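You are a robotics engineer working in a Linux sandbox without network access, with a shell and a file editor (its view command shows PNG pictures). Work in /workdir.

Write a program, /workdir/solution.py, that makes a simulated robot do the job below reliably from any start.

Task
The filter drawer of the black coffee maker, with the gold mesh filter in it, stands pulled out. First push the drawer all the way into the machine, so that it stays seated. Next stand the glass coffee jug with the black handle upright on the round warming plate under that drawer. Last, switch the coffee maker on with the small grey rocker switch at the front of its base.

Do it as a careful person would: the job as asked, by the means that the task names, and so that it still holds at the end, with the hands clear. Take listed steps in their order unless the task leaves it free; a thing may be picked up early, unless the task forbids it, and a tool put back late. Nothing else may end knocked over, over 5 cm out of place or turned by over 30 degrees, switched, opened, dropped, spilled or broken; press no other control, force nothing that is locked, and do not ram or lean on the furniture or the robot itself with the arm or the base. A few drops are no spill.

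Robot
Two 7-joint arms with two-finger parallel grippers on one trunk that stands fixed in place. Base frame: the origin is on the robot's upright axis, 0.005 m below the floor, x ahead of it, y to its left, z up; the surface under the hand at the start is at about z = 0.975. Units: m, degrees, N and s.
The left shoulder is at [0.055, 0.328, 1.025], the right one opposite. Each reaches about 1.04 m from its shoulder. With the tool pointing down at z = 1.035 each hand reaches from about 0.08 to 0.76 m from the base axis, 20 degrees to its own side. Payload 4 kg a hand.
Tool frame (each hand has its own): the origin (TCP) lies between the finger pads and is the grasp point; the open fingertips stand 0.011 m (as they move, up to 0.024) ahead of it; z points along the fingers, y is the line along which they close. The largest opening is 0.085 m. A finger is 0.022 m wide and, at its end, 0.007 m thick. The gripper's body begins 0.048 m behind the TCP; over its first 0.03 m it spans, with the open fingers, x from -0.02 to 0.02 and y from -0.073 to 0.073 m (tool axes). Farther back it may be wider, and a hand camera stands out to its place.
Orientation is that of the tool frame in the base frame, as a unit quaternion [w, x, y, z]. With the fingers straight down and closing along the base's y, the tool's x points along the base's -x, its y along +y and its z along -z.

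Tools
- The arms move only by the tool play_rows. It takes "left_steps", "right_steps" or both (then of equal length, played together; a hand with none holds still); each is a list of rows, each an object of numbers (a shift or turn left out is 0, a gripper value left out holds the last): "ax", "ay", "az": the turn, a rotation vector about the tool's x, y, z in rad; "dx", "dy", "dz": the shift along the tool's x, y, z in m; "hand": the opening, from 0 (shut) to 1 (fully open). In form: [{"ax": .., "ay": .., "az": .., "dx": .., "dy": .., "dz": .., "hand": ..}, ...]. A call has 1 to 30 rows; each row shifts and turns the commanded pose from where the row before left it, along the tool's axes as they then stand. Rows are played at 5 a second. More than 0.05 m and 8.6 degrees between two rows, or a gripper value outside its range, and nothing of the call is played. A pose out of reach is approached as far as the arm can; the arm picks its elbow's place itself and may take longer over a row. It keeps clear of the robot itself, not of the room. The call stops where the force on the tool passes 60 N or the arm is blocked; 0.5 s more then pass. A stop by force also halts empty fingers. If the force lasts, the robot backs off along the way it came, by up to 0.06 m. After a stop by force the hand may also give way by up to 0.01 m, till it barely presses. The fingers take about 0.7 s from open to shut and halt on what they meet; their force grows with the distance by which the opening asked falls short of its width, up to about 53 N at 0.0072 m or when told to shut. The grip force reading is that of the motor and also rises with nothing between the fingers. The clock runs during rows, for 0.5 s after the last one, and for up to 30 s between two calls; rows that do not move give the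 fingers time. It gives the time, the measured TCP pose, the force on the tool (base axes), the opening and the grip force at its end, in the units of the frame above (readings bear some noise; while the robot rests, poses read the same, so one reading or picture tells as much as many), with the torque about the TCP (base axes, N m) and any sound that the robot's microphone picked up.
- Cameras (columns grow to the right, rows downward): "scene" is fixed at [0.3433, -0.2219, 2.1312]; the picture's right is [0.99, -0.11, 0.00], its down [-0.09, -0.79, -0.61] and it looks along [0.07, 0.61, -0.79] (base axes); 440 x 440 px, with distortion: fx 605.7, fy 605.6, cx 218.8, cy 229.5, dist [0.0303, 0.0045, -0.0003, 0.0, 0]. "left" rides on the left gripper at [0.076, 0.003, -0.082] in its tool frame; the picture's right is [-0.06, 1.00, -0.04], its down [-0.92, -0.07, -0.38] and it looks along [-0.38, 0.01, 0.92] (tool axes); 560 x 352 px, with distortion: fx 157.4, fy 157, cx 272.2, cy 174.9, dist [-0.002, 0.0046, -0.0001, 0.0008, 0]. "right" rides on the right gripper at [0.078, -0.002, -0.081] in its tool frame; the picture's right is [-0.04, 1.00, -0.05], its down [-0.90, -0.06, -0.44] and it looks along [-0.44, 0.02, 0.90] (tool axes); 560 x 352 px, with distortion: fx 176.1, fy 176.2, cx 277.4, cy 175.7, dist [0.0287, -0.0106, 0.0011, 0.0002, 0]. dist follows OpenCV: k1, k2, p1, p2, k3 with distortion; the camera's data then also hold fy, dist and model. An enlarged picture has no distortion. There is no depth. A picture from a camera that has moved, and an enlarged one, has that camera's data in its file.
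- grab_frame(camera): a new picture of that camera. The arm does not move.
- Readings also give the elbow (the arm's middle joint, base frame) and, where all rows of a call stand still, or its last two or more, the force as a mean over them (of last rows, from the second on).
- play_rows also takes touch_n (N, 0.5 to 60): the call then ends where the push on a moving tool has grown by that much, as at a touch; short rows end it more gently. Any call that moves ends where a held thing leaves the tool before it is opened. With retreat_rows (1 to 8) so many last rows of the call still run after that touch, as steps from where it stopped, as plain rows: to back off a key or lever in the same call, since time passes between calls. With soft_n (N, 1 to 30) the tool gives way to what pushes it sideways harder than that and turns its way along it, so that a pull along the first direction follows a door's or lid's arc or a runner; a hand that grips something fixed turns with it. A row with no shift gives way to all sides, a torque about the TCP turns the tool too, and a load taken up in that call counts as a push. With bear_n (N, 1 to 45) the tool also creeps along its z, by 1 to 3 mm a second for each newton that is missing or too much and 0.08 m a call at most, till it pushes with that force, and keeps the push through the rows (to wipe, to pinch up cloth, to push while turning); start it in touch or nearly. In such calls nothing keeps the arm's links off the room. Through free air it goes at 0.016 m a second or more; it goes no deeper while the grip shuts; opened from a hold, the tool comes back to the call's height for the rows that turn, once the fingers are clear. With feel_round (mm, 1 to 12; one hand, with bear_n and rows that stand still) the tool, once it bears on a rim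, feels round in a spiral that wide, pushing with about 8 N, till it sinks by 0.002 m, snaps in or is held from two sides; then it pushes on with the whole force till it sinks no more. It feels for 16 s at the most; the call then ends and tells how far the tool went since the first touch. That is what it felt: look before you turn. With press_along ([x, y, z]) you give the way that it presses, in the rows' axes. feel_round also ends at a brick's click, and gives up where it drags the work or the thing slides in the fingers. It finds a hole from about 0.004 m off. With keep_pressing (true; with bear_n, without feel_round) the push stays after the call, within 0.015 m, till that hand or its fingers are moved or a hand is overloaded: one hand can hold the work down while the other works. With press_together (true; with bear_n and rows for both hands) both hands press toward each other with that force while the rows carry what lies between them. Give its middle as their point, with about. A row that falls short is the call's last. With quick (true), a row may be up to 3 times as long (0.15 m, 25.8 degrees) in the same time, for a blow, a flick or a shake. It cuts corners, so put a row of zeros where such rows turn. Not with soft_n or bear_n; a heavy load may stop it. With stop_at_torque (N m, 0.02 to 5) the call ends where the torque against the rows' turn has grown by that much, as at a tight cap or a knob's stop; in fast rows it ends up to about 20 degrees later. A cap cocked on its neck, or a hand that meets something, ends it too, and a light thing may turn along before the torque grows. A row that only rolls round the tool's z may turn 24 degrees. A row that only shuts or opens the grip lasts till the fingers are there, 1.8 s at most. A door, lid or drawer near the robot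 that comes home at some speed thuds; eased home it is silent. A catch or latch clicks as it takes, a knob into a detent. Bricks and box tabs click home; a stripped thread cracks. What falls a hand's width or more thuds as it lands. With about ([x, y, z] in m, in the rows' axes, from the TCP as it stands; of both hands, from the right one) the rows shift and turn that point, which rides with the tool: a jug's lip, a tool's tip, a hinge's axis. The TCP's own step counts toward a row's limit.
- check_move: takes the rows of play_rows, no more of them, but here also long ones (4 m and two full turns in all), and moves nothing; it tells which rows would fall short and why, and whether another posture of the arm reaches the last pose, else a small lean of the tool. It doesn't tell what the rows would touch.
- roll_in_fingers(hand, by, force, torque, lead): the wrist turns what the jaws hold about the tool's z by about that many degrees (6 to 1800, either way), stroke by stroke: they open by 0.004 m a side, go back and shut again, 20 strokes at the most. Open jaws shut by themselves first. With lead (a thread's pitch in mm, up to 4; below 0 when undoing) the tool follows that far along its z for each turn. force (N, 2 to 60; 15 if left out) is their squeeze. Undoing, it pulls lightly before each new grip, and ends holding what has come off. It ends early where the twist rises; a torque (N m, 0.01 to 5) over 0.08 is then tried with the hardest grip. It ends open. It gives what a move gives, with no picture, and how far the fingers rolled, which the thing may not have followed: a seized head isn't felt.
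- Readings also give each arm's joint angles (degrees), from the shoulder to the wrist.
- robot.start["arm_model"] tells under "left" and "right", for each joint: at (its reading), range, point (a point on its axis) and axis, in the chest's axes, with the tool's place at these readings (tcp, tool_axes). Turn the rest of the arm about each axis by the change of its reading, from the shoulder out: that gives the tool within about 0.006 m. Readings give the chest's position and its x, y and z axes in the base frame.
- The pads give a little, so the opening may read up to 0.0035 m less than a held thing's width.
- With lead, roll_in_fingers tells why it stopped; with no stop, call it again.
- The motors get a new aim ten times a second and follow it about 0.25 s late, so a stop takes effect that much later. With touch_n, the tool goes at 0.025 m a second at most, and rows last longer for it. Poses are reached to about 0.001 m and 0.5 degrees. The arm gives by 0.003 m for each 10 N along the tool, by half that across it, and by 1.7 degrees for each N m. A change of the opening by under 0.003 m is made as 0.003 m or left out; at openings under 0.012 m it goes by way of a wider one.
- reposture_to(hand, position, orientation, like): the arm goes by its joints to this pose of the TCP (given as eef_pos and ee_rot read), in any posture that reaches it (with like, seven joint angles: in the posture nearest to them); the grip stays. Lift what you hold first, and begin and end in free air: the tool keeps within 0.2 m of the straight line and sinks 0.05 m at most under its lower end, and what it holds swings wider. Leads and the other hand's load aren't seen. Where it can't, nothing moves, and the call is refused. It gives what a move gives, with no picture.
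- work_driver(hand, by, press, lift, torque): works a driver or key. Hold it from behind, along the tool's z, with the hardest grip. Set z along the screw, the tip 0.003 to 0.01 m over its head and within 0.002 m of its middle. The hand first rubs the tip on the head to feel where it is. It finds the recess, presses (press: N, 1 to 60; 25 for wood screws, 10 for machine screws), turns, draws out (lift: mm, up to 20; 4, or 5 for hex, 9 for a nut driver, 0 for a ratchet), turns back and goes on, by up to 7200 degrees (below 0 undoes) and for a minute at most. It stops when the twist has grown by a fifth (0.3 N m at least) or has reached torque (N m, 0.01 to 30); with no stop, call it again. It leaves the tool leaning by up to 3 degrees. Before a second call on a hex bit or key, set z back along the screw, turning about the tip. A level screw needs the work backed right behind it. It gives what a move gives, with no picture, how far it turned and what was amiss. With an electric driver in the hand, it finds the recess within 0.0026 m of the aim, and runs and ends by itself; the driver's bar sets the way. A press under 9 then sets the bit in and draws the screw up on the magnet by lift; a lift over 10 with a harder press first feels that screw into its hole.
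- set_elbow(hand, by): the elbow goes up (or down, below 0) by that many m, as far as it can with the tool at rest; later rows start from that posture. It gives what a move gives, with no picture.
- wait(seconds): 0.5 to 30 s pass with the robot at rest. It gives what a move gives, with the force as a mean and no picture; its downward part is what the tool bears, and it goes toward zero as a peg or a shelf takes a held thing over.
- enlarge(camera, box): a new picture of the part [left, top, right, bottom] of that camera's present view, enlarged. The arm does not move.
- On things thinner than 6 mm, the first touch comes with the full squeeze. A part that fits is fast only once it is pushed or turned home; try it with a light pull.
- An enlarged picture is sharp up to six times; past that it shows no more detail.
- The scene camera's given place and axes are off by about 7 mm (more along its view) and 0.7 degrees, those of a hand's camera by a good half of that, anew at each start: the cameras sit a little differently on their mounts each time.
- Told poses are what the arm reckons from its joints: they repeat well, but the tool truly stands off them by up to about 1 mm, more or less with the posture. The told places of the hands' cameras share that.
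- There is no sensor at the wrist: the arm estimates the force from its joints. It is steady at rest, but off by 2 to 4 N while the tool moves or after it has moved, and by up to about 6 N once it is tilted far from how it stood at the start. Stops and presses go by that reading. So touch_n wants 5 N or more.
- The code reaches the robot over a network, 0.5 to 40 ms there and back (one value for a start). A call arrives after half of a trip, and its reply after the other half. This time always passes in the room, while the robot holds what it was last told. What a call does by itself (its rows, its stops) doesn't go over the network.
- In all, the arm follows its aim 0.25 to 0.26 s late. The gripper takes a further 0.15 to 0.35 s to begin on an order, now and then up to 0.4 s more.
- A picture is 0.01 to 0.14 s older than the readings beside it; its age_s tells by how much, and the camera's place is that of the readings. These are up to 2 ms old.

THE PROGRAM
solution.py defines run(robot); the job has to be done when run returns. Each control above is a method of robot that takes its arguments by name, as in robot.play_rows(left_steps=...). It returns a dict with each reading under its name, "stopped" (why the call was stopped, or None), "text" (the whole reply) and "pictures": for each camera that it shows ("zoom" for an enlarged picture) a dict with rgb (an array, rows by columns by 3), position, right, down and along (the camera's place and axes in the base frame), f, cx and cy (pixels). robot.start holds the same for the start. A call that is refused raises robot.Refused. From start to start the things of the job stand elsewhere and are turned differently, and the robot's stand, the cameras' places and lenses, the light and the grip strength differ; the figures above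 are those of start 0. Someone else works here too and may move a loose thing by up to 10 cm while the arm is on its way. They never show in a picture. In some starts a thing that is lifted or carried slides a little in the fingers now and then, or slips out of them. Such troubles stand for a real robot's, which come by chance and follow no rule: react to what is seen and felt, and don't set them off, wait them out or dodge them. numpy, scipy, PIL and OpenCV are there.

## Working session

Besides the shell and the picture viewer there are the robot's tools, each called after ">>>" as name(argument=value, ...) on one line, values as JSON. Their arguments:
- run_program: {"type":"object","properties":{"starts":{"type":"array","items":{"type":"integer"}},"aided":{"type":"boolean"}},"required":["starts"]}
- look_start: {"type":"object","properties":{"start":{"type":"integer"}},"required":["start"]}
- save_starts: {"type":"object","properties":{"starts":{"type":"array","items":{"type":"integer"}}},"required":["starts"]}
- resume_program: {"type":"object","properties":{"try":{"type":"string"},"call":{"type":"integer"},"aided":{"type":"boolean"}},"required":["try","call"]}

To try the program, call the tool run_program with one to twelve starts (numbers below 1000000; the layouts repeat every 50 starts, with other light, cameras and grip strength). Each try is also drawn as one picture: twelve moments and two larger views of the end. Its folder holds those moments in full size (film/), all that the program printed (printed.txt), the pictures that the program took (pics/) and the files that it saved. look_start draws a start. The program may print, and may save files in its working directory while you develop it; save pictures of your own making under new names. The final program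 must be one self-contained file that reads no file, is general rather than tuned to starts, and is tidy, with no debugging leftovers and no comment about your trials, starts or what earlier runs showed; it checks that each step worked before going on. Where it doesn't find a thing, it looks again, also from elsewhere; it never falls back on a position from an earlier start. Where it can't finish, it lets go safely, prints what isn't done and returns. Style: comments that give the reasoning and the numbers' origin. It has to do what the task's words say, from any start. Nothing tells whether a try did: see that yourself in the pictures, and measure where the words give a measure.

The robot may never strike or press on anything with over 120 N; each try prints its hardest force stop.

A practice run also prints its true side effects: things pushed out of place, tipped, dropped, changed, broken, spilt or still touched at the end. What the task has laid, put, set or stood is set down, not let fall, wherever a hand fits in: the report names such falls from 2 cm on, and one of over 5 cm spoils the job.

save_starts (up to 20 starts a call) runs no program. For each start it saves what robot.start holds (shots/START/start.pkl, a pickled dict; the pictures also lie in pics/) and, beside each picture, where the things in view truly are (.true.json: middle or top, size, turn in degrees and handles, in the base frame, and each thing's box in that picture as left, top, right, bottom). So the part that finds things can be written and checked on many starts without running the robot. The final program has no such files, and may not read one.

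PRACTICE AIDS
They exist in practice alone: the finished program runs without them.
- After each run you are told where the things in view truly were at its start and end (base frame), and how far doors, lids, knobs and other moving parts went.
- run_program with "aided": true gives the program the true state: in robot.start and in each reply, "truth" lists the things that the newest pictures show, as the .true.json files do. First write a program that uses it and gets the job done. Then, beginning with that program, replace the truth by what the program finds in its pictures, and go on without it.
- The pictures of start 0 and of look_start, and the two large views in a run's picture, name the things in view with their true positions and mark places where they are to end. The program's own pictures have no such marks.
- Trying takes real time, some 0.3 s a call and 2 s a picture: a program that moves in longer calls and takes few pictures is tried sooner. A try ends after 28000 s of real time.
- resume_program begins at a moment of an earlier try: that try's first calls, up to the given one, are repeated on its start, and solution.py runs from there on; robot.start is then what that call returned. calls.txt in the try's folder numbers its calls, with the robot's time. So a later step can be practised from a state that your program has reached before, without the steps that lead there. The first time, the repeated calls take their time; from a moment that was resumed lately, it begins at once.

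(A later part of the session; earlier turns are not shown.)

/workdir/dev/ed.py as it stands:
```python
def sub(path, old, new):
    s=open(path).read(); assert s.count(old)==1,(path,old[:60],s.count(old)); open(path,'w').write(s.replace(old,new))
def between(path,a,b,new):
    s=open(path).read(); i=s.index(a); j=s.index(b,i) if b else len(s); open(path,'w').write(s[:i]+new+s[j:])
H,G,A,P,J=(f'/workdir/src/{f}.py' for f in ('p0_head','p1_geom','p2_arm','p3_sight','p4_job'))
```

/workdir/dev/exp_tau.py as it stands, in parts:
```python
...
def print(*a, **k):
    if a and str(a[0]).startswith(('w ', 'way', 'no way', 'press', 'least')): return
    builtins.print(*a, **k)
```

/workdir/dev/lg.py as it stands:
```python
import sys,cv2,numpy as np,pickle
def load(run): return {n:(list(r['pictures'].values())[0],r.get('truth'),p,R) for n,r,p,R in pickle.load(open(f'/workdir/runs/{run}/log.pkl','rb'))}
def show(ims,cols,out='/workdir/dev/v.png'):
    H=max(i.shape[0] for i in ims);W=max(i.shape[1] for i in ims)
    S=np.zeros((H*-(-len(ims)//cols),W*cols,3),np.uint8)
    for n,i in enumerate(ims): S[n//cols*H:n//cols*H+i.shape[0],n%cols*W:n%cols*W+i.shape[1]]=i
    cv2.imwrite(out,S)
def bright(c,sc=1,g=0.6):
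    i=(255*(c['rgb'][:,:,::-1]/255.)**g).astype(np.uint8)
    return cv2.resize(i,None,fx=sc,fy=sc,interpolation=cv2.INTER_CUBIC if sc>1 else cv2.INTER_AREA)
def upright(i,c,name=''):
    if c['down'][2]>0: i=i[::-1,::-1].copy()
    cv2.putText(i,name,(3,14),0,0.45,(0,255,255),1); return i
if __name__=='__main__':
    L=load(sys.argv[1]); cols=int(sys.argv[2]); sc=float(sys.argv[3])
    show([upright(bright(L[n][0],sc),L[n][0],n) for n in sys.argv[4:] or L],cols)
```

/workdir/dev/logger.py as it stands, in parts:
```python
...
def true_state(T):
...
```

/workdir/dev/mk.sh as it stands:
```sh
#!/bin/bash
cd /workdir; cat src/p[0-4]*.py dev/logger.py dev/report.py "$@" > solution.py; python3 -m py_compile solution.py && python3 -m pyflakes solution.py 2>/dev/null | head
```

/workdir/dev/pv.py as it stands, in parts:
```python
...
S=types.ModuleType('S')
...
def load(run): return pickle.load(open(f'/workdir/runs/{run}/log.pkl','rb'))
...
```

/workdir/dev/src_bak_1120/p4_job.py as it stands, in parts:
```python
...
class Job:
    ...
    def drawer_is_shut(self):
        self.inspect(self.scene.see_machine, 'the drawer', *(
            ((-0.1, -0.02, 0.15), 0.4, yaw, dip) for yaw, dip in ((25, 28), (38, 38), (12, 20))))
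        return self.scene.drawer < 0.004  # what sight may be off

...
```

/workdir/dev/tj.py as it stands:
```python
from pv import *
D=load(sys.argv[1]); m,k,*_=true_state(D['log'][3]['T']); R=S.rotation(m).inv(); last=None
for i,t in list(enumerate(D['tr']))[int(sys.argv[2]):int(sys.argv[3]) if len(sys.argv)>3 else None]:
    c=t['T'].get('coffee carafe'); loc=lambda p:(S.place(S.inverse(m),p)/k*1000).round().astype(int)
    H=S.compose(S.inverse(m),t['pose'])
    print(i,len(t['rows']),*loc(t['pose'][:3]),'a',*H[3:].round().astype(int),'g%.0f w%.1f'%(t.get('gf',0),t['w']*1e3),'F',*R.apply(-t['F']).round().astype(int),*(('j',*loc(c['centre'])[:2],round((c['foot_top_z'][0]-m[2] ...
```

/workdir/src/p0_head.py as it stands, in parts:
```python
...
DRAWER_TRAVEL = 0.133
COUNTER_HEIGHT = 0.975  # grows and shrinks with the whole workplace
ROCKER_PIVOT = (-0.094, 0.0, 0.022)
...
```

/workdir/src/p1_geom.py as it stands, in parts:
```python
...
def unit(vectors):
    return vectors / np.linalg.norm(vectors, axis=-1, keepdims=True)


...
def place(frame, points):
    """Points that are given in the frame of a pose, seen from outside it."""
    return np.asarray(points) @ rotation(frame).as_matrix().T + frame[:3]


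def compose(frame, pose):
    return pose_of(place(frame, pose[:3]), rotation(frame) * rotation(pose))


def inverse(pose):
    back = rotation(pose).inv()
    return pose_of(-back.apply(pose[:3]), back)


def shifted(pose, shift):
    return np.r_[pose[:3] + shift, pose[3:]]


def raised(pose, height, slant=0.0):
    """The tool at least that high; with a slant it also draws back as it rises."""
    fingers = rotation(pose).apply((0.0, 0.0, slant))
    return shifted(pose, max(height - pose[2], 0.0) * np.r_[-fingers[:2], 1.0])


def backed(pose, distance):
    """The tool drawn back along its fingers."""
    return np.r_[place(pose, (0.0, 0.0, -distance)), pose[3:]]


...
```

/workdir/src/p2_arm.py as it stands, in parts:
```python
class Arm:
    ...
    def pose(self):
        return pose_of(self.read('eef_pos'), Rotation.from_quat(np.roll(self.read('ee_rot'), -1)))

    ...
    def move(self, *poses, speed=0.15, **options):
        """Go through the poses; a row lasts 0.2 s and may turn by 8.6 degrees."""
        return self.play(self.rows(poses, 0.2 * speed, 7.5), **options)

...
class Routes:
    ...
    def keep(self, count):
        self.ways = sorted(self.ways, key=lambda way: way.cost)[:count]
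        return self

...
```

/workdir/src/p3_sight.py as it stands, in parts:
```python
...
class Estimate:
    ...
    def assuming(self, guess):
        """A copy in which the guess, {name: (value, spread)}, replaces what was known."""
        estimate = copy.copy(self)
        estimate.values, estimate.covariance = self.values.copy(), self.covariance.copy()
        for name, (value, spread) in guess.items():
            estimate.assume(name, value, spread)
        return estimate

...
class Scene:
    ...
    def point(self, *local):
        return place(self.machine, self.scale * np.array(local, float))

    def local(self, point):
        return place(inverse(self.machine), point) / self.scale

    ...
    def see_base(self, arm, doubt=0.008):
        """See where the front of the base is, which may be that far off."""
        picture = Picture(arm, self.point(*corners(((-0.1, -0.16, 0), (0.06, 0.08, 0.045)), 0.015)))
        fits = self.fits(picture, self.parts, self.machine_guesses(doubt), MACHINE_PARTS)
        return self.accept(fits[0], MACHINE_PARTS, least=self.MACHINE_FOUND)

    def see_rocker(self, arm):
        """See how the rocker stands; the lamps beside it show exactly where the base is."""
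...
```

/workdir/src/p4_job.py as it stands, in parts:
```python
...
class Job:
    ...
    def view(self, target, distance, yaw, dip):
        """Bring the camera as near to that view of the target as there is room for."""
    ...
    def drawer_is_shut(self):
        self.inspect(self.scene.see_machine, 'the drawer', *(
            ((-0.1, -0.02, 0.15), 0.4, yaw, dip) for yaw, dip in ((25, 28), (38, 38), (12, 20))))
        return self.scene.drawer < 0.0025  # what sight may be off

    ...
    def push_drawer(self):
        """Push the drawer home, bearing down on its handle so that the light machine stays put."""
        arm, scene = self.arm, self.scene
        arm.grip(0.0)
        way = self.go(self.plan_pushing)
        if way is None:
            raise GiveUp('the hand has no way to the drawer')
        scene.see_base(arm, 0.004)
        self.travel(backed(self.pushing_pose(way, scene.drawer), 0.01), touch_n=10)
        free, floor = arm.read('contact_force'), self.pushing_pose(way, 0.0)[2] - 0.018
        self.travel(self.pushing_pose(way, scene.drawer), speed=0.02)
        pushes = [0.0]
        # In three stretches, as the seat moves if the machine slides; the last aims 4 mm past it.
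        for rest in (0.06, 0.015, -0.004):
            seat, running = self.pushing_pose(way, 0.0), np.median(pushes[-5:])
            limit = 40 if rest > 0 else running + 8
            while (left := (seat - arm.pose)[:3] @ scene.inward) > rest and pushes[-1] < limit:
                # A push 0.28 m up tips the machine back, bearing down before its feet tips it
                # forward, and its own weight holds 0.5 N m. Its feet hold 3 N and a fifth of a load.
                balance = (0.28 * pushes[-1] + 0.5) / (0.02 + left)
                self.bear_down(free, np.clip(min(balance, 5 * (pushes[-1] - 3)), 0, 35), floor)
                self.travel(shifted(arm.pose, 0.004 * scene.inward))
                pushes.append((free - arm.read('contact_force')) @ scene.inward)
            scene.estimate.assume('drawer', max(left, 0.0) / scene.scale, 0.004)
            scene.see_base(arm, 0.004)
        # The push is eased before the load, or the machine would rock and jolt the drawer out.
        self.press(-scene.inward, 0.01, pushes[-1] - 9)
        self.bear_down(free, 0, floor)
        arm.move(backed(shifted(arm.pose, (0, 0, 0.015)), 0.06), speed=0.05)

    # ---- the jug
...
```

```bash
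cd /workdir/dev; python3 - <<'E'
from ed import *
sub(J,"or the machine would rock and jolt the drawer out.","or the machine would slide.")
sub(J,"        arm.move(backed(shifted(arm.pose, (0, 0, 0.015)), 0.06), speed=0.05)\n","""        # Up before back: fingers that slide along the handle would draw the drawer out again.
        clear = raised(arm.pose, arm.pose[2] + 0.015, slant=0.3)
        arm.move(clear, speed=0.02)
        arm.move(backed(clear, 0.06))
""")
E
./mk.sh; OMP_NUM_THREADS=1 timeout 100 python -c "
from pv import *
for r in ('039_start32','039_start34'):
    D=load(r)
    for i,l in enumerate(D['log'][:17]):
        m,k,*_=true_state(l['T']); v,C=l['prior']; sd=np.sqrt(C.diagonal())
        print(i,l['name'].split('<')[0],'k%.0f±%.0f'%(1e3*(v[18]-k),1e3*sd[18]),'z%.1f±%.1f'%(1e3*v[14],1e3*sd[14]),'ztrue%.1f'%(1e3*(m[2]-0.975*k)),(v[:3]*1e3).round(1),v[3:6].round(2), round(k,3))
"
```

```text
0 see_pads k-898±0 z0.0±0.0 ztrue-15.0 [0. 0. 0.] [0. 0. 0.] 0.898
1 find_machine k-898±0 z0.0±0.0 ztrue-15.0 [1.5 0.2 7.6] [0.03 0.01 0.06] 0.898
2 find_machine k-898±0 z0.0±0.0 ztrue-15.0 [1.5 0.2 7.6] [0.03 0.01 0.06] 0.898
3 see_machine k-11±4 z0.0±5.7 ztrue-15.0 [1.3 0.  7.7] [-0.03 -0.12  0.11] 0.898
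4 see_machine k-11±4 z0.2±5.6 ztrue-15.0 [ 1.3 -0.1  7.8] [-0.03 -0.19  0.1 ] 0.898
5 see_machine k-11±4 z0.1±5.6 ztrue-15.0 [ 1.3 -0.1  7.8] [-0.03 -0.18  0.11] 0.898
6 see_machine k-11±4 z0.4±5.6 ztrue-15.0 [ 1.4 -0.2  7.8] [-0.02 -0.24  0.1 ] 0.898
7 see_machine k-13±3 z4.5±4.1 ztrue-15.0 [ 1.3 -0.1  7.8] [ 0.   -0.21  0.12] 0.898
8 see_machine k-13±3 z4.2±4.1 ztrue-15.0 [ 1.4 -0.1  7.8] [-0.02 -0.2   0.1 ] 0.898
9 see_base k-14±3 z5.0±3.9 ztrue-15.0 [ 1.3 -0.   7.8] [ 0.   -0.12  0.12] 0.898
10 see_base k-14±3 z4.3±3.9 ztrue-15.0 [1.3 0.  7.8] [ 0.   -0.12  0.13] 0.898
11 see_base k-13±3 z3.0±3.7 ztrue-15.0 [1.3 0.  7.8] [-0.   -0.1   0.14] 0.898
12 see_base k-13±3 z1.8±3.6 ztrue-15.0 [1.3 0.1 7.8] [-0.   -0.08  0.14] 0.898
13 see_machine k-12±3 z1.4±3.6 ztrue-15.0 [1.3 0.1 7.8] [-0.02 -0.08  0.16] 0.898
14 see_machine k-12±3 z1.2±3.6 ztrue-15.0 [1.3 0.1 7.8] [-0.01 -0.07  0.16] 0.898
15 see_machine k-12±3 z1.3±3.6 ztrue-15.0 [1.3 0.1 7.8] [-0.02 -0.07  0.15] 0.898
16 find_jug k-12±3 z1.1±3.6 ztrue-15.0 [1.3 0.1 7.9] [-0.01 -0.05  0.14] 0.898
0 see_pads k-898±0 z0.0±0.0 ztrue-14.0 [0. 0. 0.] [0. 0. 0.] 0.898
1 find_machine k-898±0 z0.0±0.0 ztrue-14.0 [-5.1 -1.4  0.6] [ 0.09  0.02 -0.07] 0.898
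2 find_machine k-898±0 z0.0±0.0 ztrue-14.0 [-5.1 -1.4  0.6] [ 0.09  0.02 -0.07] 0.898
3 see_machine k-12±4 z-0.3±5.7 ztrue-14.0 [-5.  -1.4  0.6] [ 0.14  0.06 -0.11] 0.898
4 see_machine k-12±4 z-0.0±5.6 ztrue-14.0 [-5.  -1.4  0.6] [ 0.15  0.02 -0.11] 0.898
5 see_machine k-11±4 z0.0±5.6 ztrue-14.0 [-5.  -1.4  0.6] [ 0.14  0.01 -0.11] 0.898
6 see_machine k-11±4 z0.3±5.6 ztrue-14.0 [-5.  -1.5  0.6] [ 0.17 -0.02 -0.1 ] 0.898
7 see_machine k-14±3 z4.9±4.1 ztrue-14.0 [-5.  -1.6  0.7] [ 0.2  -0.05 -0.08] 0.898
8 see_machine k-14±3 z4.6±4.0 ztrue-14.0 [-5.  -1.6  0.7] [ 0.2  -0.06 -0.08] 0.898
9 see_base k-14±3 z5.5±3.9 ztrue-14.0 [-5.  -1.5  0.7] [ 0.23  0.01 -0.06] 0.898
10 see_base k-14±3 z4.9±3.8 ztrue-14.0 [-5.  -1.5  0.7] [ 0.24  0.   -0.07] 0.898
11 see_base k-13±3 z3.7±3.7 ztrue-14.0 [-5.  -1.4  0.7] [ 0.24  0.01 -0.06] 0.898
12 see_base k-13±3 z2.8±3.6 ztrue-14.0 [-5.  -1.4  0.7] [ 0.24  0.03 -0.07] 0.898
13 see_machine k-13±3 z2.9±3.6 ztrue-14.0 [-5.  -1.4  0.7] [ 0.24  0.02 -0.07] 0.898
14 see_machine k-12±3 z2.5±3.6 ztrue-14.0 [-5.  -1.4  0.7] [ 0.25  0.05 -0.06] 0.898
15 see_machine k-12±3 z2.4±3.6 ztrue-14.0 [-5.  -1.4  0.7] [ 0.25  0.04 -0.05] 0.898
16 find_jug k-12±3 z2.0±3.6 ztrue-14.0 [-5.  -1.4  0.8] [ 0.26  0.04 -0.03] 0.898
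```

```bash
cd /workdir/dev; python3 - <<'E'
from ed import *
sub(J,"return self.scene.drawer < 0.0025 ","return self.scene.drawer < 0.004 ")
E
./mk.sh; cat > tk.py <<'E'
from pv import *
for r in sys.argv[1:]:
  for p in sorted(glob.glob(f'/workdir/runs/{r}*/log.pkl')):
    D=load(p.split('/')[-2]); L=D['log']; T=L[-1]['T']; s=''
    nm=[l['name'] for l in L]
    idx=[4,[i for i,n in enumerate(nm) if 'push' in n][1],[i for i,n in enumerate(nm) if 'held' in n][-1],[i for i,n in enumerate(nm) if 'squeeze' in n][0]+1,len(L)-1]
    for i in idx:
        l=L[i]; m,k,*_=true_state(l['T']); v,C=l['prior']; z=v[14]+0.975*v[18]
        s+=' | k%3.0f b%4.1f h%4.1f'%(1e3*(v[18]-k),1e3*(z+0.04*v[18]-m[2]-0.04*k),1e3*(z+0.278*v[18]-m[2]-0.278*k))
    print(p.split('/')[-2][4:],'%.3f %.3f z%3.0f'%(k,T['filter drawer']['shut_open'][1]/0.133,1e3*(m[2]-0.975*k)),s)
E
OMP_NUM_THREADS=1 timeout 300 python tk.py 037 038 039
```

```text
start14 0.881 0.880 z-13  | k -8 b 4.4 h 2.4 | k -7 b 3.2 h 1.4 | k -7 b 4.5 h 2.9 | k -6 b 3.9 h 2.5 | k -6 b 5.3 h 4.0
start15 0.996 0.992 z -2  | k -2 b-0.4 h-0.9 | k -4 b 1.0 h 0.1 | k -4 b 0.9 h 0.0 | k -4 b 0.7 h-0.3 | k -4 b 1.3 h 0.4
start16 0.885 0.880 z -0  | k -2 b-1.8 h-2.3 | k -6 b 1.9 h 0.4 | k -3 b 1.1 h 0.5 | k -2 b 0.7 h 0.1 | k -2 b 0.9 h 0.4
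start17 0.894 0.895 z-13  | k -8 b 4.6 h 2.7 | k -4 b 2.1 h 1.0 | k -3 b 2.2 h 1.5 | k -3 b 1.6 h 0.8 | k -3 b 2.4 h 1.7
start18 1.009 1.000 z -7  | k -5 b 2.3 h 1.2 | k -5 b 1.9 h 0.7 | k -3 b 1.8 h 1.1 | k -2 b 1.1 h 0.6 | k -2 b 1.1 h 0.6
start19 0.872 0.865 z-14  | k -9 b 5.1 h 3.0 | k -6 b 2.6 h 1.2 | k -3 b 2.3 h 1.7 | k -3 b 1.7 h 1.0 | k -3 b 1.7 h 1.0
start20 0.898 0.895 z-10  | k -9 b 1.1 h-1.1 | k-12 b 3.7 h 1.0 | k -8 b 2.3 h 0.5 | k -7 b 1.8 h 0.2 | k -7 b 1.8 h 0.2
start21 0.919 0.917 z -2  | k  1 b 3.0 h 3.2 | k  1 b 1.6 h 1.9 | k  3 b 1.5 h 2.2 | k  4 b 1.3 h 2.1 | k  3 b-0.6 h 0.1
start22 0.919 0.910 z -4  | k -5 b-1.2 h-2.4 | k -8 b 1.2 h-0.6 | k -8 b 1.8 h-0.0 | k -8 b 1.7 h-0.1 | k -7 b 1.9 h 0.1
start23 0.902 0.895 z -2  | k -4 b-0.7 h-1.6 | k -6 b 0.9 h-0.5 | k -4 b 1.2 h 0.1 | k -4 b 0.7 h-0.1 | k -4 b 0.4 h-0.6
start24 0.885 0.880 z  1  | k -2 b-2.5 h-3.0 | k -5 b 0.7 h-0.5 | k -4 b 0.7 h-0.2 | k -3 b 0.4 h-0.4 | k -3 b 0.6 h-0.2
start25 0.991 0.985 z  2  | k  0 b-0.8 h-0.8 | k -1 b 0.4 h 0.1 | k -1 b 0.8 h 0.5 | k -3 b 0.6 h-0.1 | k -3 b 1.0 h 0.3
start26 0.872 0.865 z -0  | k -2 b-1.4 h-1.8 | k -3 b 0.1 h-0.7 | k -5 b 1.0 h-0.2 | k -5 b 1.5 h 0.2 | k -5 b 2.2 h 0.9
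start28 0.902 0.895 z -2  | k -3 b-1.1 h-1.8 | k -5 b 1.1 h-0.2 | k -2 b 1.1 h 0.7 | k -2 b 0.6 h 0.1 | k -2 b 0.0 h-0.6
start29 0.915 0.910 z -0  | k -1 b-0.8 h-1.1 | k -6 b 2.1 h 0.6 | k -4 b 1.5 h 0.5 | k -3 b 0.3 h-0.4 | k -3 b-0.8 h-1.6
start30 0.911 0.910 z -4  | k -4 b 0.1 h-0.7 | k -4 b 0.8 h-0.2 | k -3 b 1.1 h 0.5 | k -2 b-0.2 h-0.7 | k -2 b-0.4 h-1.0
start28 0.902 0.895 z -2  | k -3 b-0.7 h-1.4 | k -6 b 1.4 h 0.0 | k -4 b 1.0 h 0.1 | k -4 b 0.8 h-0.0 | k -4 b-0.0 h-1.0
start31 1.009 1.008 z  1  | k  2 b-0.3 h 0.2 | k  1 b 0.6 h 0.7 | k  2 b 0.8 h 1.3 | k  1 b 0.9 h 1.1 | k  1 b 0.7 h 1.0
start32 0.898 0.895 z-15  | k-11 b 4.1 h 1.6 | k-14 b 5.6 h 2.4 | k -9 b 3.1 h 1.0 | k -8 b 2.4 h 0.6 | k -7 b 3.0 h 1.4
start33 0.881 0.880 z  1  | k  0 b-1.0 h-1.0 | k -1 b 0.3 h 0.1 | k -0 b 0.3 h 0.3 | k -1 b 0.3 h 0.1 | k -1 b 1.2 h 1.0
start34 0.898 0.895 z-14  | k-12 b 2.3 h-0.5 | k-14 b 4.8 h 1.5 | k-11 b 4.3 h 1.7 | k-10 b 3.7 h 1.3 | k-10 b 2.5 h 0.3
start35 0.911 0.902 z -4  | k -3 b 1.1 h 0.5 | k -6 b 2.3 h 0.9 | k -4 b 1.1 h 0.2 | k -4 b 0.4 h-0.5 | k -4 b 0.9 h 0.0
start36 0.919 0.917 z-13  | k-10 b 2.3 h-0.2 | k-10 b 2.2 h-0.1 | k -6 b 1.5 h 0.1 | k -5 b 1.0 h-0.2 | k -4 b 1.5 h 0.5
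start37 1.004 1.000 z -3  | k -3 b 1.3 h 0.6 | k -2 b 1.4 h 0.8 | k  0 b 1.7 h 1.7 | k -1 b 1.4 h 1.2 | k -0 b 1.7 h 1.6
```

```bash
cd /workdir/dev; python3 - <<'E'
from ed import *
sub(H,"COUNTER_HEIGHT = 0.975","COUNTER_HEIGHT = 0.972")
E
./mk.sh; grep -n "0.975" *.py | head; OMP_NUM_THREADS=1 timeout 100 python tj.py 039_start31 66 84;  OMP_NUM_THREADS=1 timeout 100 python tj.py 039_start36 58 68
```

```text
pv.py:15:    m,k,d,j,r=true_state(l['T']); E.assume('machine',S.shifted(m,(0,0,-0.975*k)),np.array((1,1,1,200,0,0))*sd); E.assume('scale',k,2*sd); E.assume('drawer',d,0); E.assume('rocker',r,0)
tk.py:8:        l=L[i]; m,k,*_=true_state(l['T']); v,C=l['prior']; z=v[14]+0.975*v[18]
tk.py:10:    print(p.split('/')[-2][4:],'%.3f %.3f z%3.0f'%(k,T['filter drawer']['shut_open'][1]/0.133,1e3*(m[2]-0.975*k)),s)
66 7 -247 -28 162 a -90 0 -180 g88 w6.8 F 0 -1 4 j -223 -17 -2 147 5 
67 7 -233 -63 163 a -44 1 -179 g88 w6.8 F 0 1 3 j -225 -38 -1 -167 5 
68 2 -213 -53 162 a -44 1 -179 g89 w6.8 F 1 1 3 j -205 -27 -2 -167 5 
69 1 -213 -54 166 a -42 4 -180 g88 w6.1 F 0 -1 4 j -203 -25 7 -169 2 
70 4 -213 -55 159 a -42 4 -180 g88 w6.1 F 0 1 4 j -203 -25 0 -169 2 
71 1 -213 -55 158 a -42 4 -180 g88 w6.1 F 0 0 4 j -203 -25 -1 -169 2 
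72 1 -213 -55 157 a -42 4 -180 g88 w6.1 F -1 1 3 j -202 -25 -1 -169 2 
73 1 -213 -55 157 a -42 4 -180 g88 w6.1 F 0 1 2 j -202 -25 -1 -169 2 
74 1 -213 -55 156 a -42 5 -180 g88 w6.1 F 0 1 1 j -202 -25 -1 -169 1 
75 1 -213 -55 156 a -42 5 -180 g88 w6.1 F 0 1 0 j -202 -24 0 -169 1 
76 3 -213 -54 154 a -43 4 -180 g0 w50.0 F 0 2 0 j -199 -23 0 -170 0 
77 4 -216 -58 214 a -43 4 -180 g0 w50.0 F -1 0 0 j -199 -23 0 -170 0 
78 3 -216 -59 214 a -43 4 -180 g0 w50.0 F -1 0 0 j -199 -23 0 -170 0 
79 3 -300 -58 229 a -43 0 -180 g0 w50.0 F -1 0 1 j -199 -23 0 -170 0 
80 10 -325 -46 163 a 11 0 129 g0 w50.0 F 2 0 0 j -199 -23 0 -170 0 
81 3 -278 -38 126 a 10 0 129 g0 w50.0 F 0 0 -1 j -199 -23 0 -170 0 
82 3 -278 -38 125 a 10 0 129 g88 w14.4 F 0 0 -1 j -199 -23 0 -169 0 
83 1 -278 -37 137 a 10 0 129 g89 w14.4 F 0 0 3 j -199 -23 12 -169 0 
58 1 -111 -14 301 a 0 0 128 g42 w0.0 F 1 1 -4 j -340 -48 1 -56 0 
59 8 -161 -14 356 a 0 0 128 g43 w0.0 F -3 0 -1 j -340 -48 1 -56 0 
60 7 -341 -127 357 a 25 0 135 g42 w0.0 F -2 0 -1 j -340 -48 1 -56 0 
61 1 -342 -127 358 a 25 0 135 g42 w0.0 F -2 0 -2 j -340 -48 1 -56 0 
62 3 -342 -127 358 a 25 0 135 g0 w85.2 F -2 0 -1 j -340 -48 1 -56 0 
63 3 -342 -127 358 a 25 0 135 g0 w50.0 F -2 0 -1 j -340 -48 1 -56 0 
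64 13 -307 -99 206 a -56 0 180 g0 w50.0 F -1 -1 1 j -340 -48 1 -56 0 
65 2 -306 -98 171 a -56 0 -180 g0 w50.0 F 0 -1 0 j -244 -55 1 -56 0 
66 3 -307 -98 171 a -56 0 -180 g1 w50.0 F -1 -1 -1 j -244 -54 1 -56 0 
67 4 -307 -98 236 a -56 0 -180 g0 w50.0 F 0 -1 1 j -244 -54 1 -56 0 
```

```bash
cd /workdir/dev; sed -i 's/0\.975/S.COUNTER_HEIGHT/g' pv.py tk.py; OMP_NUM_THREADS=1 timeout 100 python tj.py 039_start31 60 66;  OMP_NUM_THREADS=1 timeout 100 python tj.py 039_start31 84 94; grep -n "left the tool" -B3 -A3 ../runs/039_start31/calls.txt | cut -c1-200 | head -30
```

```text
60 5 -299 -58 229 a 25 0 160 g0 w50.3 F 1 -1 -1 j -226 -22 0 102 0 
61 4 -253 -8 212 a -139 0 180 g0 w50.3 F -1 1 -1 j -226 -22 0 102 0 
62 3 -255 -7 150 a -139 0 180 g0 w50.3 F 0 -1 0 j -226 -22 0 102 0 
63 3 -256 -7 150 a -139 0 -180 g89 w7.6 F 0 -2 0 j -227 -22 0 100 0 
64 1 -255 -8 162 a -139 -1 -180 g89 w7.6 F 2 0 4 j -227 -22 10 100 1 
65 2 -231 8 162 a -137 0 -180 g89 w7.6 F -1 0 4 j -202 -5 12 102 0 
84 1 -277 -44 136 a 15 -1 130 g89 w14.4 F 0 0 2 j -199 -24 10 -165 0 
85 4 -278 -30 170 a 15 0 130 g71 w0.0 F 0 0 0 j -218 -20 0 -167 0 
86 3 -278 -30 170 a 15 0 130 g0 w50.3 F 0 0 0 j -218 -20 0 -167 0 
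87 4 -322 -42 208 a 15 0 130 g0 w50.3 F 0 -1 1 j -218 -20 0 -167 0 
88 3 -322 -42 208 a 15 0 130 g0 w50.3 F 0 -1 1 j -218 -20 0 -167 0 
89 2 -341 -47 162 a 12 0 129 g0 w50.3 F -1 -1 -1 j -218 -20 0 -167 0 
90 2 -296 -37 124 a 13 0 129 g0 w50.3 F 1 -1 0 j -218 -20 0 -167 0 
91 3 -296 -37 124 a 12 0 129 g88 w14.4 F 0 -1 0 j -218 -20 0 -167 0 
92 1 -295 -37 135 a 13 0 130 g88 w14.4 F 2 -1 5 j -218 -20 10 -167 1 
93 1 -293 -41 137 a 14 0 130 g89 w14.4 F 2 -1 3 j -217 -22 10 -165 1 
```

```bash
cd /workdir/dev; cat > ts.py <<'E'
"""The squeeze: one entry a grip from the third on: asked/measured closing, grip force, bearing, rocker; machine x."""
from pv import *
for r in sys.argv[1:]:
  for p in sorted(glob.glob(f'/workdir/runs/{r}*/log.pkl')):
    D=load(p.split('/')[-2]); m,k,*_=true_state(D['log'][3]['T']); s=p.split('/')[-2][9:]; T=D['tr']; last=0
    for i,t in enumerate(T[:-1]):
        sw=t['T'].get('coffee maker switch'); H=S.compose(S.inverse(m),t['pose'])
        if not sw or H[2]>0.06 or not t['rows'] or 'hand' not in t['rows'][0]: continue
        ask=85*t['rows'][0]['hand']; pv=S.place(S.inverse(m),sw['pivot'])
        if i-last>12: c=ask-5; s+=f'\n   w{c:.0f} r{sw["now"]:.0f}:' if last else f' w{c:.0f}:'; x0=pv[0]
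        last=i
        if c-ask>0: s+=f" | {c-ask:.0f}/{c-t['w']*1e3:.1f} g{t['gf']:.0f} B{t['F'][2]:.0f} r{sw['now']:.0f}"+(f' m{1e3*(pv[0]-x0):.0f}' if abs(pv[0]-x0)>0.0015 else '')
    print(s,' END',[t['T']['coffee maker switch']['now'] for t in T if 'coffee maker switch' in t['T']][-1])
E
OMP_NUM_THREADS=1 timeout 300 python ts.py 036 037 038 039
```

```text
11 w25: | 1/1.1 g3 B11 r-12 | 4/3.9 g8 B15 r3 | 7/5.5 g16 B15 r12  END 12.0
12 w25: | 1/-1.3 g17 B13 r-11 | 4/1.6 g20 B17 r-4 | 7/5.1 g18 B18 r12  END 12.0
13 w44: | 1/-1.2 g6 B11 r-12 | 4/4.1 g0 B-2 r-5
   w44 r-5: | 1/-1.2 g5 B9 r-5 | 4/2.3 g4 B1 r-4 | 7/10.3 g4 B-2 r5
   w44 r5: | 1/-0.5 g5 B9 r5 | 4/2.0 g6 B11 r5 | 7/9.1 g2 B-2 r8 | 10/7.8 g6 B1 r12  END 12.0
27 w25: | 1/0.6 g2 B12 r-12 | 4/1.1 g21 B14 r-11 | 7/5.1 g18 B18 r2 | 5/5.9 g11 B-1 r2
   w25 r2: | 1/0.6 g2 B13 r2 | 4/3.4 g2 B14 r2 | 7/5.6 g15 B15 r11 | 10/9.8 g0 B4 r12 m2  END 11.9
7 w25: | 1/0.0 g2 B12 r-12 | 4/5.2 g7 B13 r12  END 12.0
14 w25: | 1/1.5 g8 B13 r3 | 4/5.6 g0 B1 r12  END 11.7
15 w43: | 1/0.1 g5 B14 r-12 | 4/3.6 g4 B14 r-3 | 7/6.2 g5 B15 r9  END 9.2
16 w25: | 1/-0.4 g3 B12 r-12 | 4/4.5 g0 B1 r12 m2  END 12.0
17 w25: | 1/0.3 g0 B5 r12  END 12.0
18 w25: | 1/0.7 g4 B11 r-12 | 4/5.5 g0 B0 r12  END 12.0
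19 w24: | 1/-0.0 g3 B13 r-12 | 4/3.6 g2 B14 r12 | 7/7.2 g0 B2 r-0
   w24 r-0: | 1/-0.0 g2 B15 r-0 | 4/4.1 g0 B2 r12 m5 | 7/8.4 g5 B5 r12 m6 | 10/10.1 g0 B3 r11 m8  END 11.2
20 w25: | 1/0.7 g3 B13 r-12 | 4/3.5 g0 B0 r12  END 12.0
21 w26: | 1/1.9 g8 B13 r-10 | 4/4.9 g7 B14 r4
   w26 r5: | 1/0.8 g3 B12 r5 | 4/3.1 g2 B12 r5 | 7/4.9 g18 B12 r12  END 12.0
22 w26: | 1/0.4 g2 B10 r-12 | 4/3.6 g1 B1 r1
   w26 r1: | 1/-0.2 g3 B12 r1 | 4/3.3 g3 B12 r1 | 7/11.0 g0 B2 r12  END 12.0
23 w41: | 1/0.1 g4 B12 r-12 | 4/3.9 g0 B0 r12 m4  END 12.0
24 w25: | 1/1.6 g5 B15 r8 | 4/2.5 g14 B16 r12 | 7/3.6 g24 B21 r12 | 10/7.1 g22 B21 r12  END 12.0
25 w43: | 1/-1.5 g6 B15 r-12 | 4/7.4 g3 B2 r12  END 12.0
26 w24: | 1/0.5 g3 B12 r-12 | 4/6.2 g4 B4 r9 m2
   w24 r9: | 1/-0.3 g3 B12 r9 | 4/7.3 g0 B2 r12 | 7/6.5 g2 B12 r12 m2  END 11.9
28 w25: | 1/0.1 g2 B13 r-12 | 4/5.7 g4 B14 r12  END 12.0
29 w44: | 1/-0.3 g5 B14 r-12 | 4/2.6 g5 B16 r-12 | 7/7.8 g7 B17 r12  END 12.0
30 w41: | 1/0.9 g4 B11 r-12 | 4/3.6 g3 B11 r-6 | 7/6.2 g1 B3 r12  END 12.0
28 w25: | 1/0.1 g3 B15 r-11 | 4/5.7 g3 B2 r12  END 12.0
31 w44: | 1/2.6 g1 B2 r9
   w44 r9: | 1/0.3 g6 B15 r9 | 4/3.3 g6 B16 r9 | 7/7.9 g8 B17 r12 m2  END 12.0
32 w25: | 1/0.8 g0 B0 r5
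   w25 r5: | 1/2.7 g30 B14 r12 | 4/3.8 g1 B1 r12  END 12.0
33 w43: | 1/0.1 g4 B11 r-12 | 4/4.5 g9 B12 r8 | 7/7.3 g13 B11 r12  END 12.0
34 w25: | 1/0.2 g3 B14 r-12 | 4/2.2 g17 B14 r-12 | 7/5.8 g16 B14 r1
   w25 r1: | 1/0.2 g3 B13 r1 | 4/3.9 g3 B14 r1 | 7/4.6 g20 B13 r1 | 10/8.2 g18 B15 r12  END 12.0
35 w26: | 1/0.7 g0 B-0 r12  END 12.0
36 w26: | 1/0.0 g3 B12 r-12 | 4/4.1 g7 B14 r6 | 7/6.5 g0 B3 r10  END 10.0
37 w25: | 1/0.1 g4 B11 r-12 | 4/3.0 g20 B14 r-9 | 7/6.2 g4 B14 r12 m2  END 12.0
```

```bash
cd /workdir/dev; cat x_release.py | head -30; for r in 037_start15 039_start36 039_start34 038_start26 039_start31; do echo $r; tail -12 ../runs/$r/calls.txt | cut -c1-90; done | head -30; cat pv.py ov.py | head -70
```

```text
_run2 = run
def run(robot):
    _run2(robot); job = JOB[0]; arm, scene = job.arm, job.scene
    def st(tag=''):
        sw = {t['name']: t for t in arm.reply.get('truth', [])}.get('coffee maker switch', {})
        print(f"{tag}w{arm.opening*1e3:.1f} g{arm.read('grip_force'):.0f} B{arm.read('contact_force')[2]:.0f} r{sw.get('now', 99):.0f}{'*' * bool(arm.reply['stopped'])}", end=' | ')
    for variant in 'CCAABBEECO':
        job.machine_is_on(); arm.grip(0.04); way = job.go(job.plan_switching)
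        contact, closing = way.squeeze.opening, rotation(scene.machine).apply(way.squeeze.closing)
        arm.grip(contact + 0.008); scene.see_base(arm, 0.002)
        for _ in range(2): job.travel(job.squeezing_pose(way, 0.008, 0.005), touch_n=10)
        free, floor = arm.read('contact_force'), arm.pose[2] - 0.014
        for depth in np.arange(-0.005, 0.014, STROKE):
            job.bear_down(free, 13, floor); before = arm.opening; arm.grip(contact - depth)
            if arm.read('grip_force') > 13: break
            arm.nudge(closing * (before - arm.opening) / 2)
        st(f'{variant} ask{1e3*(contact-depth):.0f} ')
        if variant == 'C': arm.grip(arm.opening); st()
        if variant == 'O': arm.grip(arm.opening + 0.003); st()
        if variant in 'AB':
            for _ in range(12):
                arm.move(backed(arm.pose, 0.001) if variant == 'A' else shifted(arm.pose, (0, 0, 0.001)))
                if _ % 2 or arm.read('grip_force') < 4: st()
                if arm.read('grip_force') < 4: break
        if variant == 'E':
            for _ in range(4):
                pose = arm.pose; fingers = rotation(pose).apply((0, 0, 1)); rock = 1.5 * np.cross(fingers, closing)
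                lever = closing * arm.opening / 2 + fingers * tip_reach(arm.opening)
                arm.move(changed(pose, np.r_[np.cross(lever, np.radians(rock)), rock])); st()
037_start15
189 238.3 s check_move
190 242.1 s play_rows
191 244.0 s play_rows
192 244.0 s enlarge
193 244.3 s enlarge
194 245.7 s check_move
195 247.8 s play_rows
196 248.9 s play_rows
197 248.9 s enlarge
198 251.9 s enlarge
199 252.0 s enlarge
200 252.2 s enlarge
039_start36
195 228.8 s check_move
196 232.0 s play_rows
197 233.9 s play_rows
198 233.9 s enlarge
199 234.2 s enlarge
200 235.6 s check_move
201 237.7 s play_rows
202 238.8 s play_rows
203 238.8 s enlarge
204 241.9 s enlarge
205 242.0 s enlarge
206 242.2 s enlarge
039_start34
218 281.1 s enlarge
219 281.4 s enlarge
220 282.6 s check_move
"""Perception bench on logged pictures."""
import sys,pickle,types,glob,cv2,numpy as np,warnings,time
sys.path.insert(0,'/workdir/dev')
from lg import show,bright,upright
from types import SimpleNamespace as NS
np.set_printoptions(precision=2,suppress=True,linewidth=200)
S=types.ModuleType('S')
for f in ('p0_head','p1_geom','p2_arm','p3_sight'): exec(compile(open(f'/workdir/src/{f}.py').read(),f'/workdir/src/{f}.py','exec'),S.__dict__)
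a=open('/workdir/dev/aided_scene.py').read(); exec(a[a.index('def true_state'):a.index('class Scene')])
def load(run): return pickle.load(open(f'/workdir/runs/{run}/log.pkl','rb'))
def picture(D,l):
    arm=NS(lens=D['start']['pictures'][l['side']],side=l['side'],pose=l['pose'],opening=l['opening'],robot=NS(enlarge=lambda **k:{'pictures':{'zoom':l['pic']}}))
    return S.Picture(arm)
def set_truth(E,l,sd=0.0):
    m,k,d,j,r=true_state(l['T']); E.assume('machine',S.shifted(m,(0,0,-S.COUNTER_HEIGHT*k)),np.array((1,1,1,200,0,0))*sd); E.assume('scale',k,2*sd); E.assume('drawer',d,0); E.assume('rocker',r,0)
    E.assume('jug',S.shifted(j,(0,0,-m[2])),np.array((1,1,0,600,0,0))*sd)
def overlay(E,P,parts,sc=2,name='',marks=None,g=0.55):
    M=E.marks(P,parts) if marks is None else marks; im=bright(P.data,sc,g)
    if marks is None or 'pads' not in parts:
        nan=cv2.resize(np.isnan(M.level).astype(np.uint8),im.shape[1::-1],interpolation=0); cv2.drawContours(im,cv2.findContours(nan,cv2.RETR_LIST,1)[0],-1,(255,120,0),1)
    for i,(p,s) in enumerate(zip(P.pixels(P.data,M.points),M.shades)):
        c={-1:(0,255,0),0:(0,255,255),1:(255,0,255)}[s]
        if hasattr(M,'met') and M.met[i]<0.5: c=(0,0,255)
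        cv2.circle(im,tuple(int(v) for v in ((p+0.5)*sc-0.5)*16),14,c,-1,cv2.LINE_AA,4)
    return upright(im,P.data,name)
RUNS=[r.split('/')[-2] for r in sorted(glob.glob('/workdir/runs/*/log.pkl')) if r.split('/')[-2][:3] in ('011','012','016','017','018','021','022')]
def calibrated(D):
    E=S.Estimate()
    for l in [l for l in D['log'] if l['name']=='pads' and l['opening']>0.08][:3]: E.fit(picture(D,l),['pads'])
    return E
def truth_sheet(items,cols=2,sc=1.4,parts=('machine','drawer','rocker','jug')):
    ims=[]
    for r,name,n in items:
        D=load(r); E=calibrated(D); l=[l for l in D['log'] if l['name']==name][n]; set_truth(E,l); ims.append(overlay(E,picture(D,l),parts,sc,f'{r} {name}'))
    show(ims,cols)
def ba_sheet(items,cols=2,sc=1.4):
    import ba; ba.build(); mounts=pickle.load(open('/workdir/dev/mounts.pkl','rb')); ims=[]
    for r,name,n in items:
        D=load(r); E=S.Estimate(); E.values[:12]=mounts[r.split('_')[1]]; l=[l for l in D['log'] if l['name']==name][n]; set_truth(E,l); ims.append(overlay(E,picture(D,l),ba.parts_of(l),sc,f'{r} {name}'))
    show(ims,cols)
S.Estimate.machine_pose=lambda self:self.pose('machine')
def replay_arm(D,*ls):
    it=iter(ls); l=ls[0]; a=S.Arm(NS(start=D['start']),l['side'])
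    return NS(lens=a.lens,camera=a.camera,camera_axes=a.camera_axes,side=l['side'],pose=l['pose'],opening=l['opening'],robot=NS(enlarge=lambda **k:{'pictures':{'zoom':next(it)['pic']}}))
SHARES=[]
_acc=S.Scene.accept
def _accept(self,fit,*checks,**k): SHARES.append([round(float(fit.share(p)),2) for p in checks]); self.last=fit; return _acc(self,fit,*checks,**k)
S.Scene.accept=_accept
def pmap(f,items):
    from multiprocessing import Pool
    with Pool(2) as p: return p.map(f,items,1)
LATEST=list({r.split('_')[1]:r for r in RUNS}.values())
"""ov.py cols scale RUN idx...: logged pictures with the prior's (p) or the truth's outline."""
from pv import *
def prior(l):
    E=S.Estimate(); E.values,E.covariance=(a.copy() for a in l['prior']); return E
if __name__=='__main__':
    ims=[]
    for a in sys.argv[3:]:
        if 'start' in a: D=load(a); L=D['log']; print(' '.join(f"{i}:{l['name'].split('<')[0][4:]}" for i,l in enumerate(L))); continue
        i=int(a.strip('t')); l=L[i]; E=prior(L[min(i+1,len(L)-1)])
        if 't' in a: set_truth(E,l)
        ims.append(overlay(E,picture(D,l),S.MACHINE_PARTS+S.JUG_PARTS*bool(E['jug'].any()),float(sys.argv[2]),a))
    if ims: show(ims,int(sys.argv[1]))
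```

```bash
cd /workdir/dev; cat > x_views.py <<'E'

_on = Job.machine_is_on
def machine_is_on(self):
    done = _on(self); scene, arm = self.scene, self.arm; keep = scene.estimate
    if self.squeezed:
        for dist, yaw, dip in ((0.18, 25, 40), (0.25, 50, 30), (0.25, 30, 62), (0.2, 40, 55)):
            scene.estimate = keep.assuming({})
            self.view(scene.point(-0.09, -0.01, 0.04), dist, yaw, dip)
            e = scene.local(place(arm.pose, arm.camera)) - ROCKER_PIVOT
            print('[%.0f %.0f %.0f]' % (100 * scene.scale * np.linalg.norm(e), np.degrees(np.arctan2(-e[1], -e[0])), np.degrees(np.arcsin(unit(e)[2]))), end='')
            scene.see_base(arm) and scene.see_rocker(arm)
        scene.estimate = keep
    return done
Job.machine_is_on = machine_is_on
E
./mk.sh dev/x_views.py
```

```text
(no output)
```

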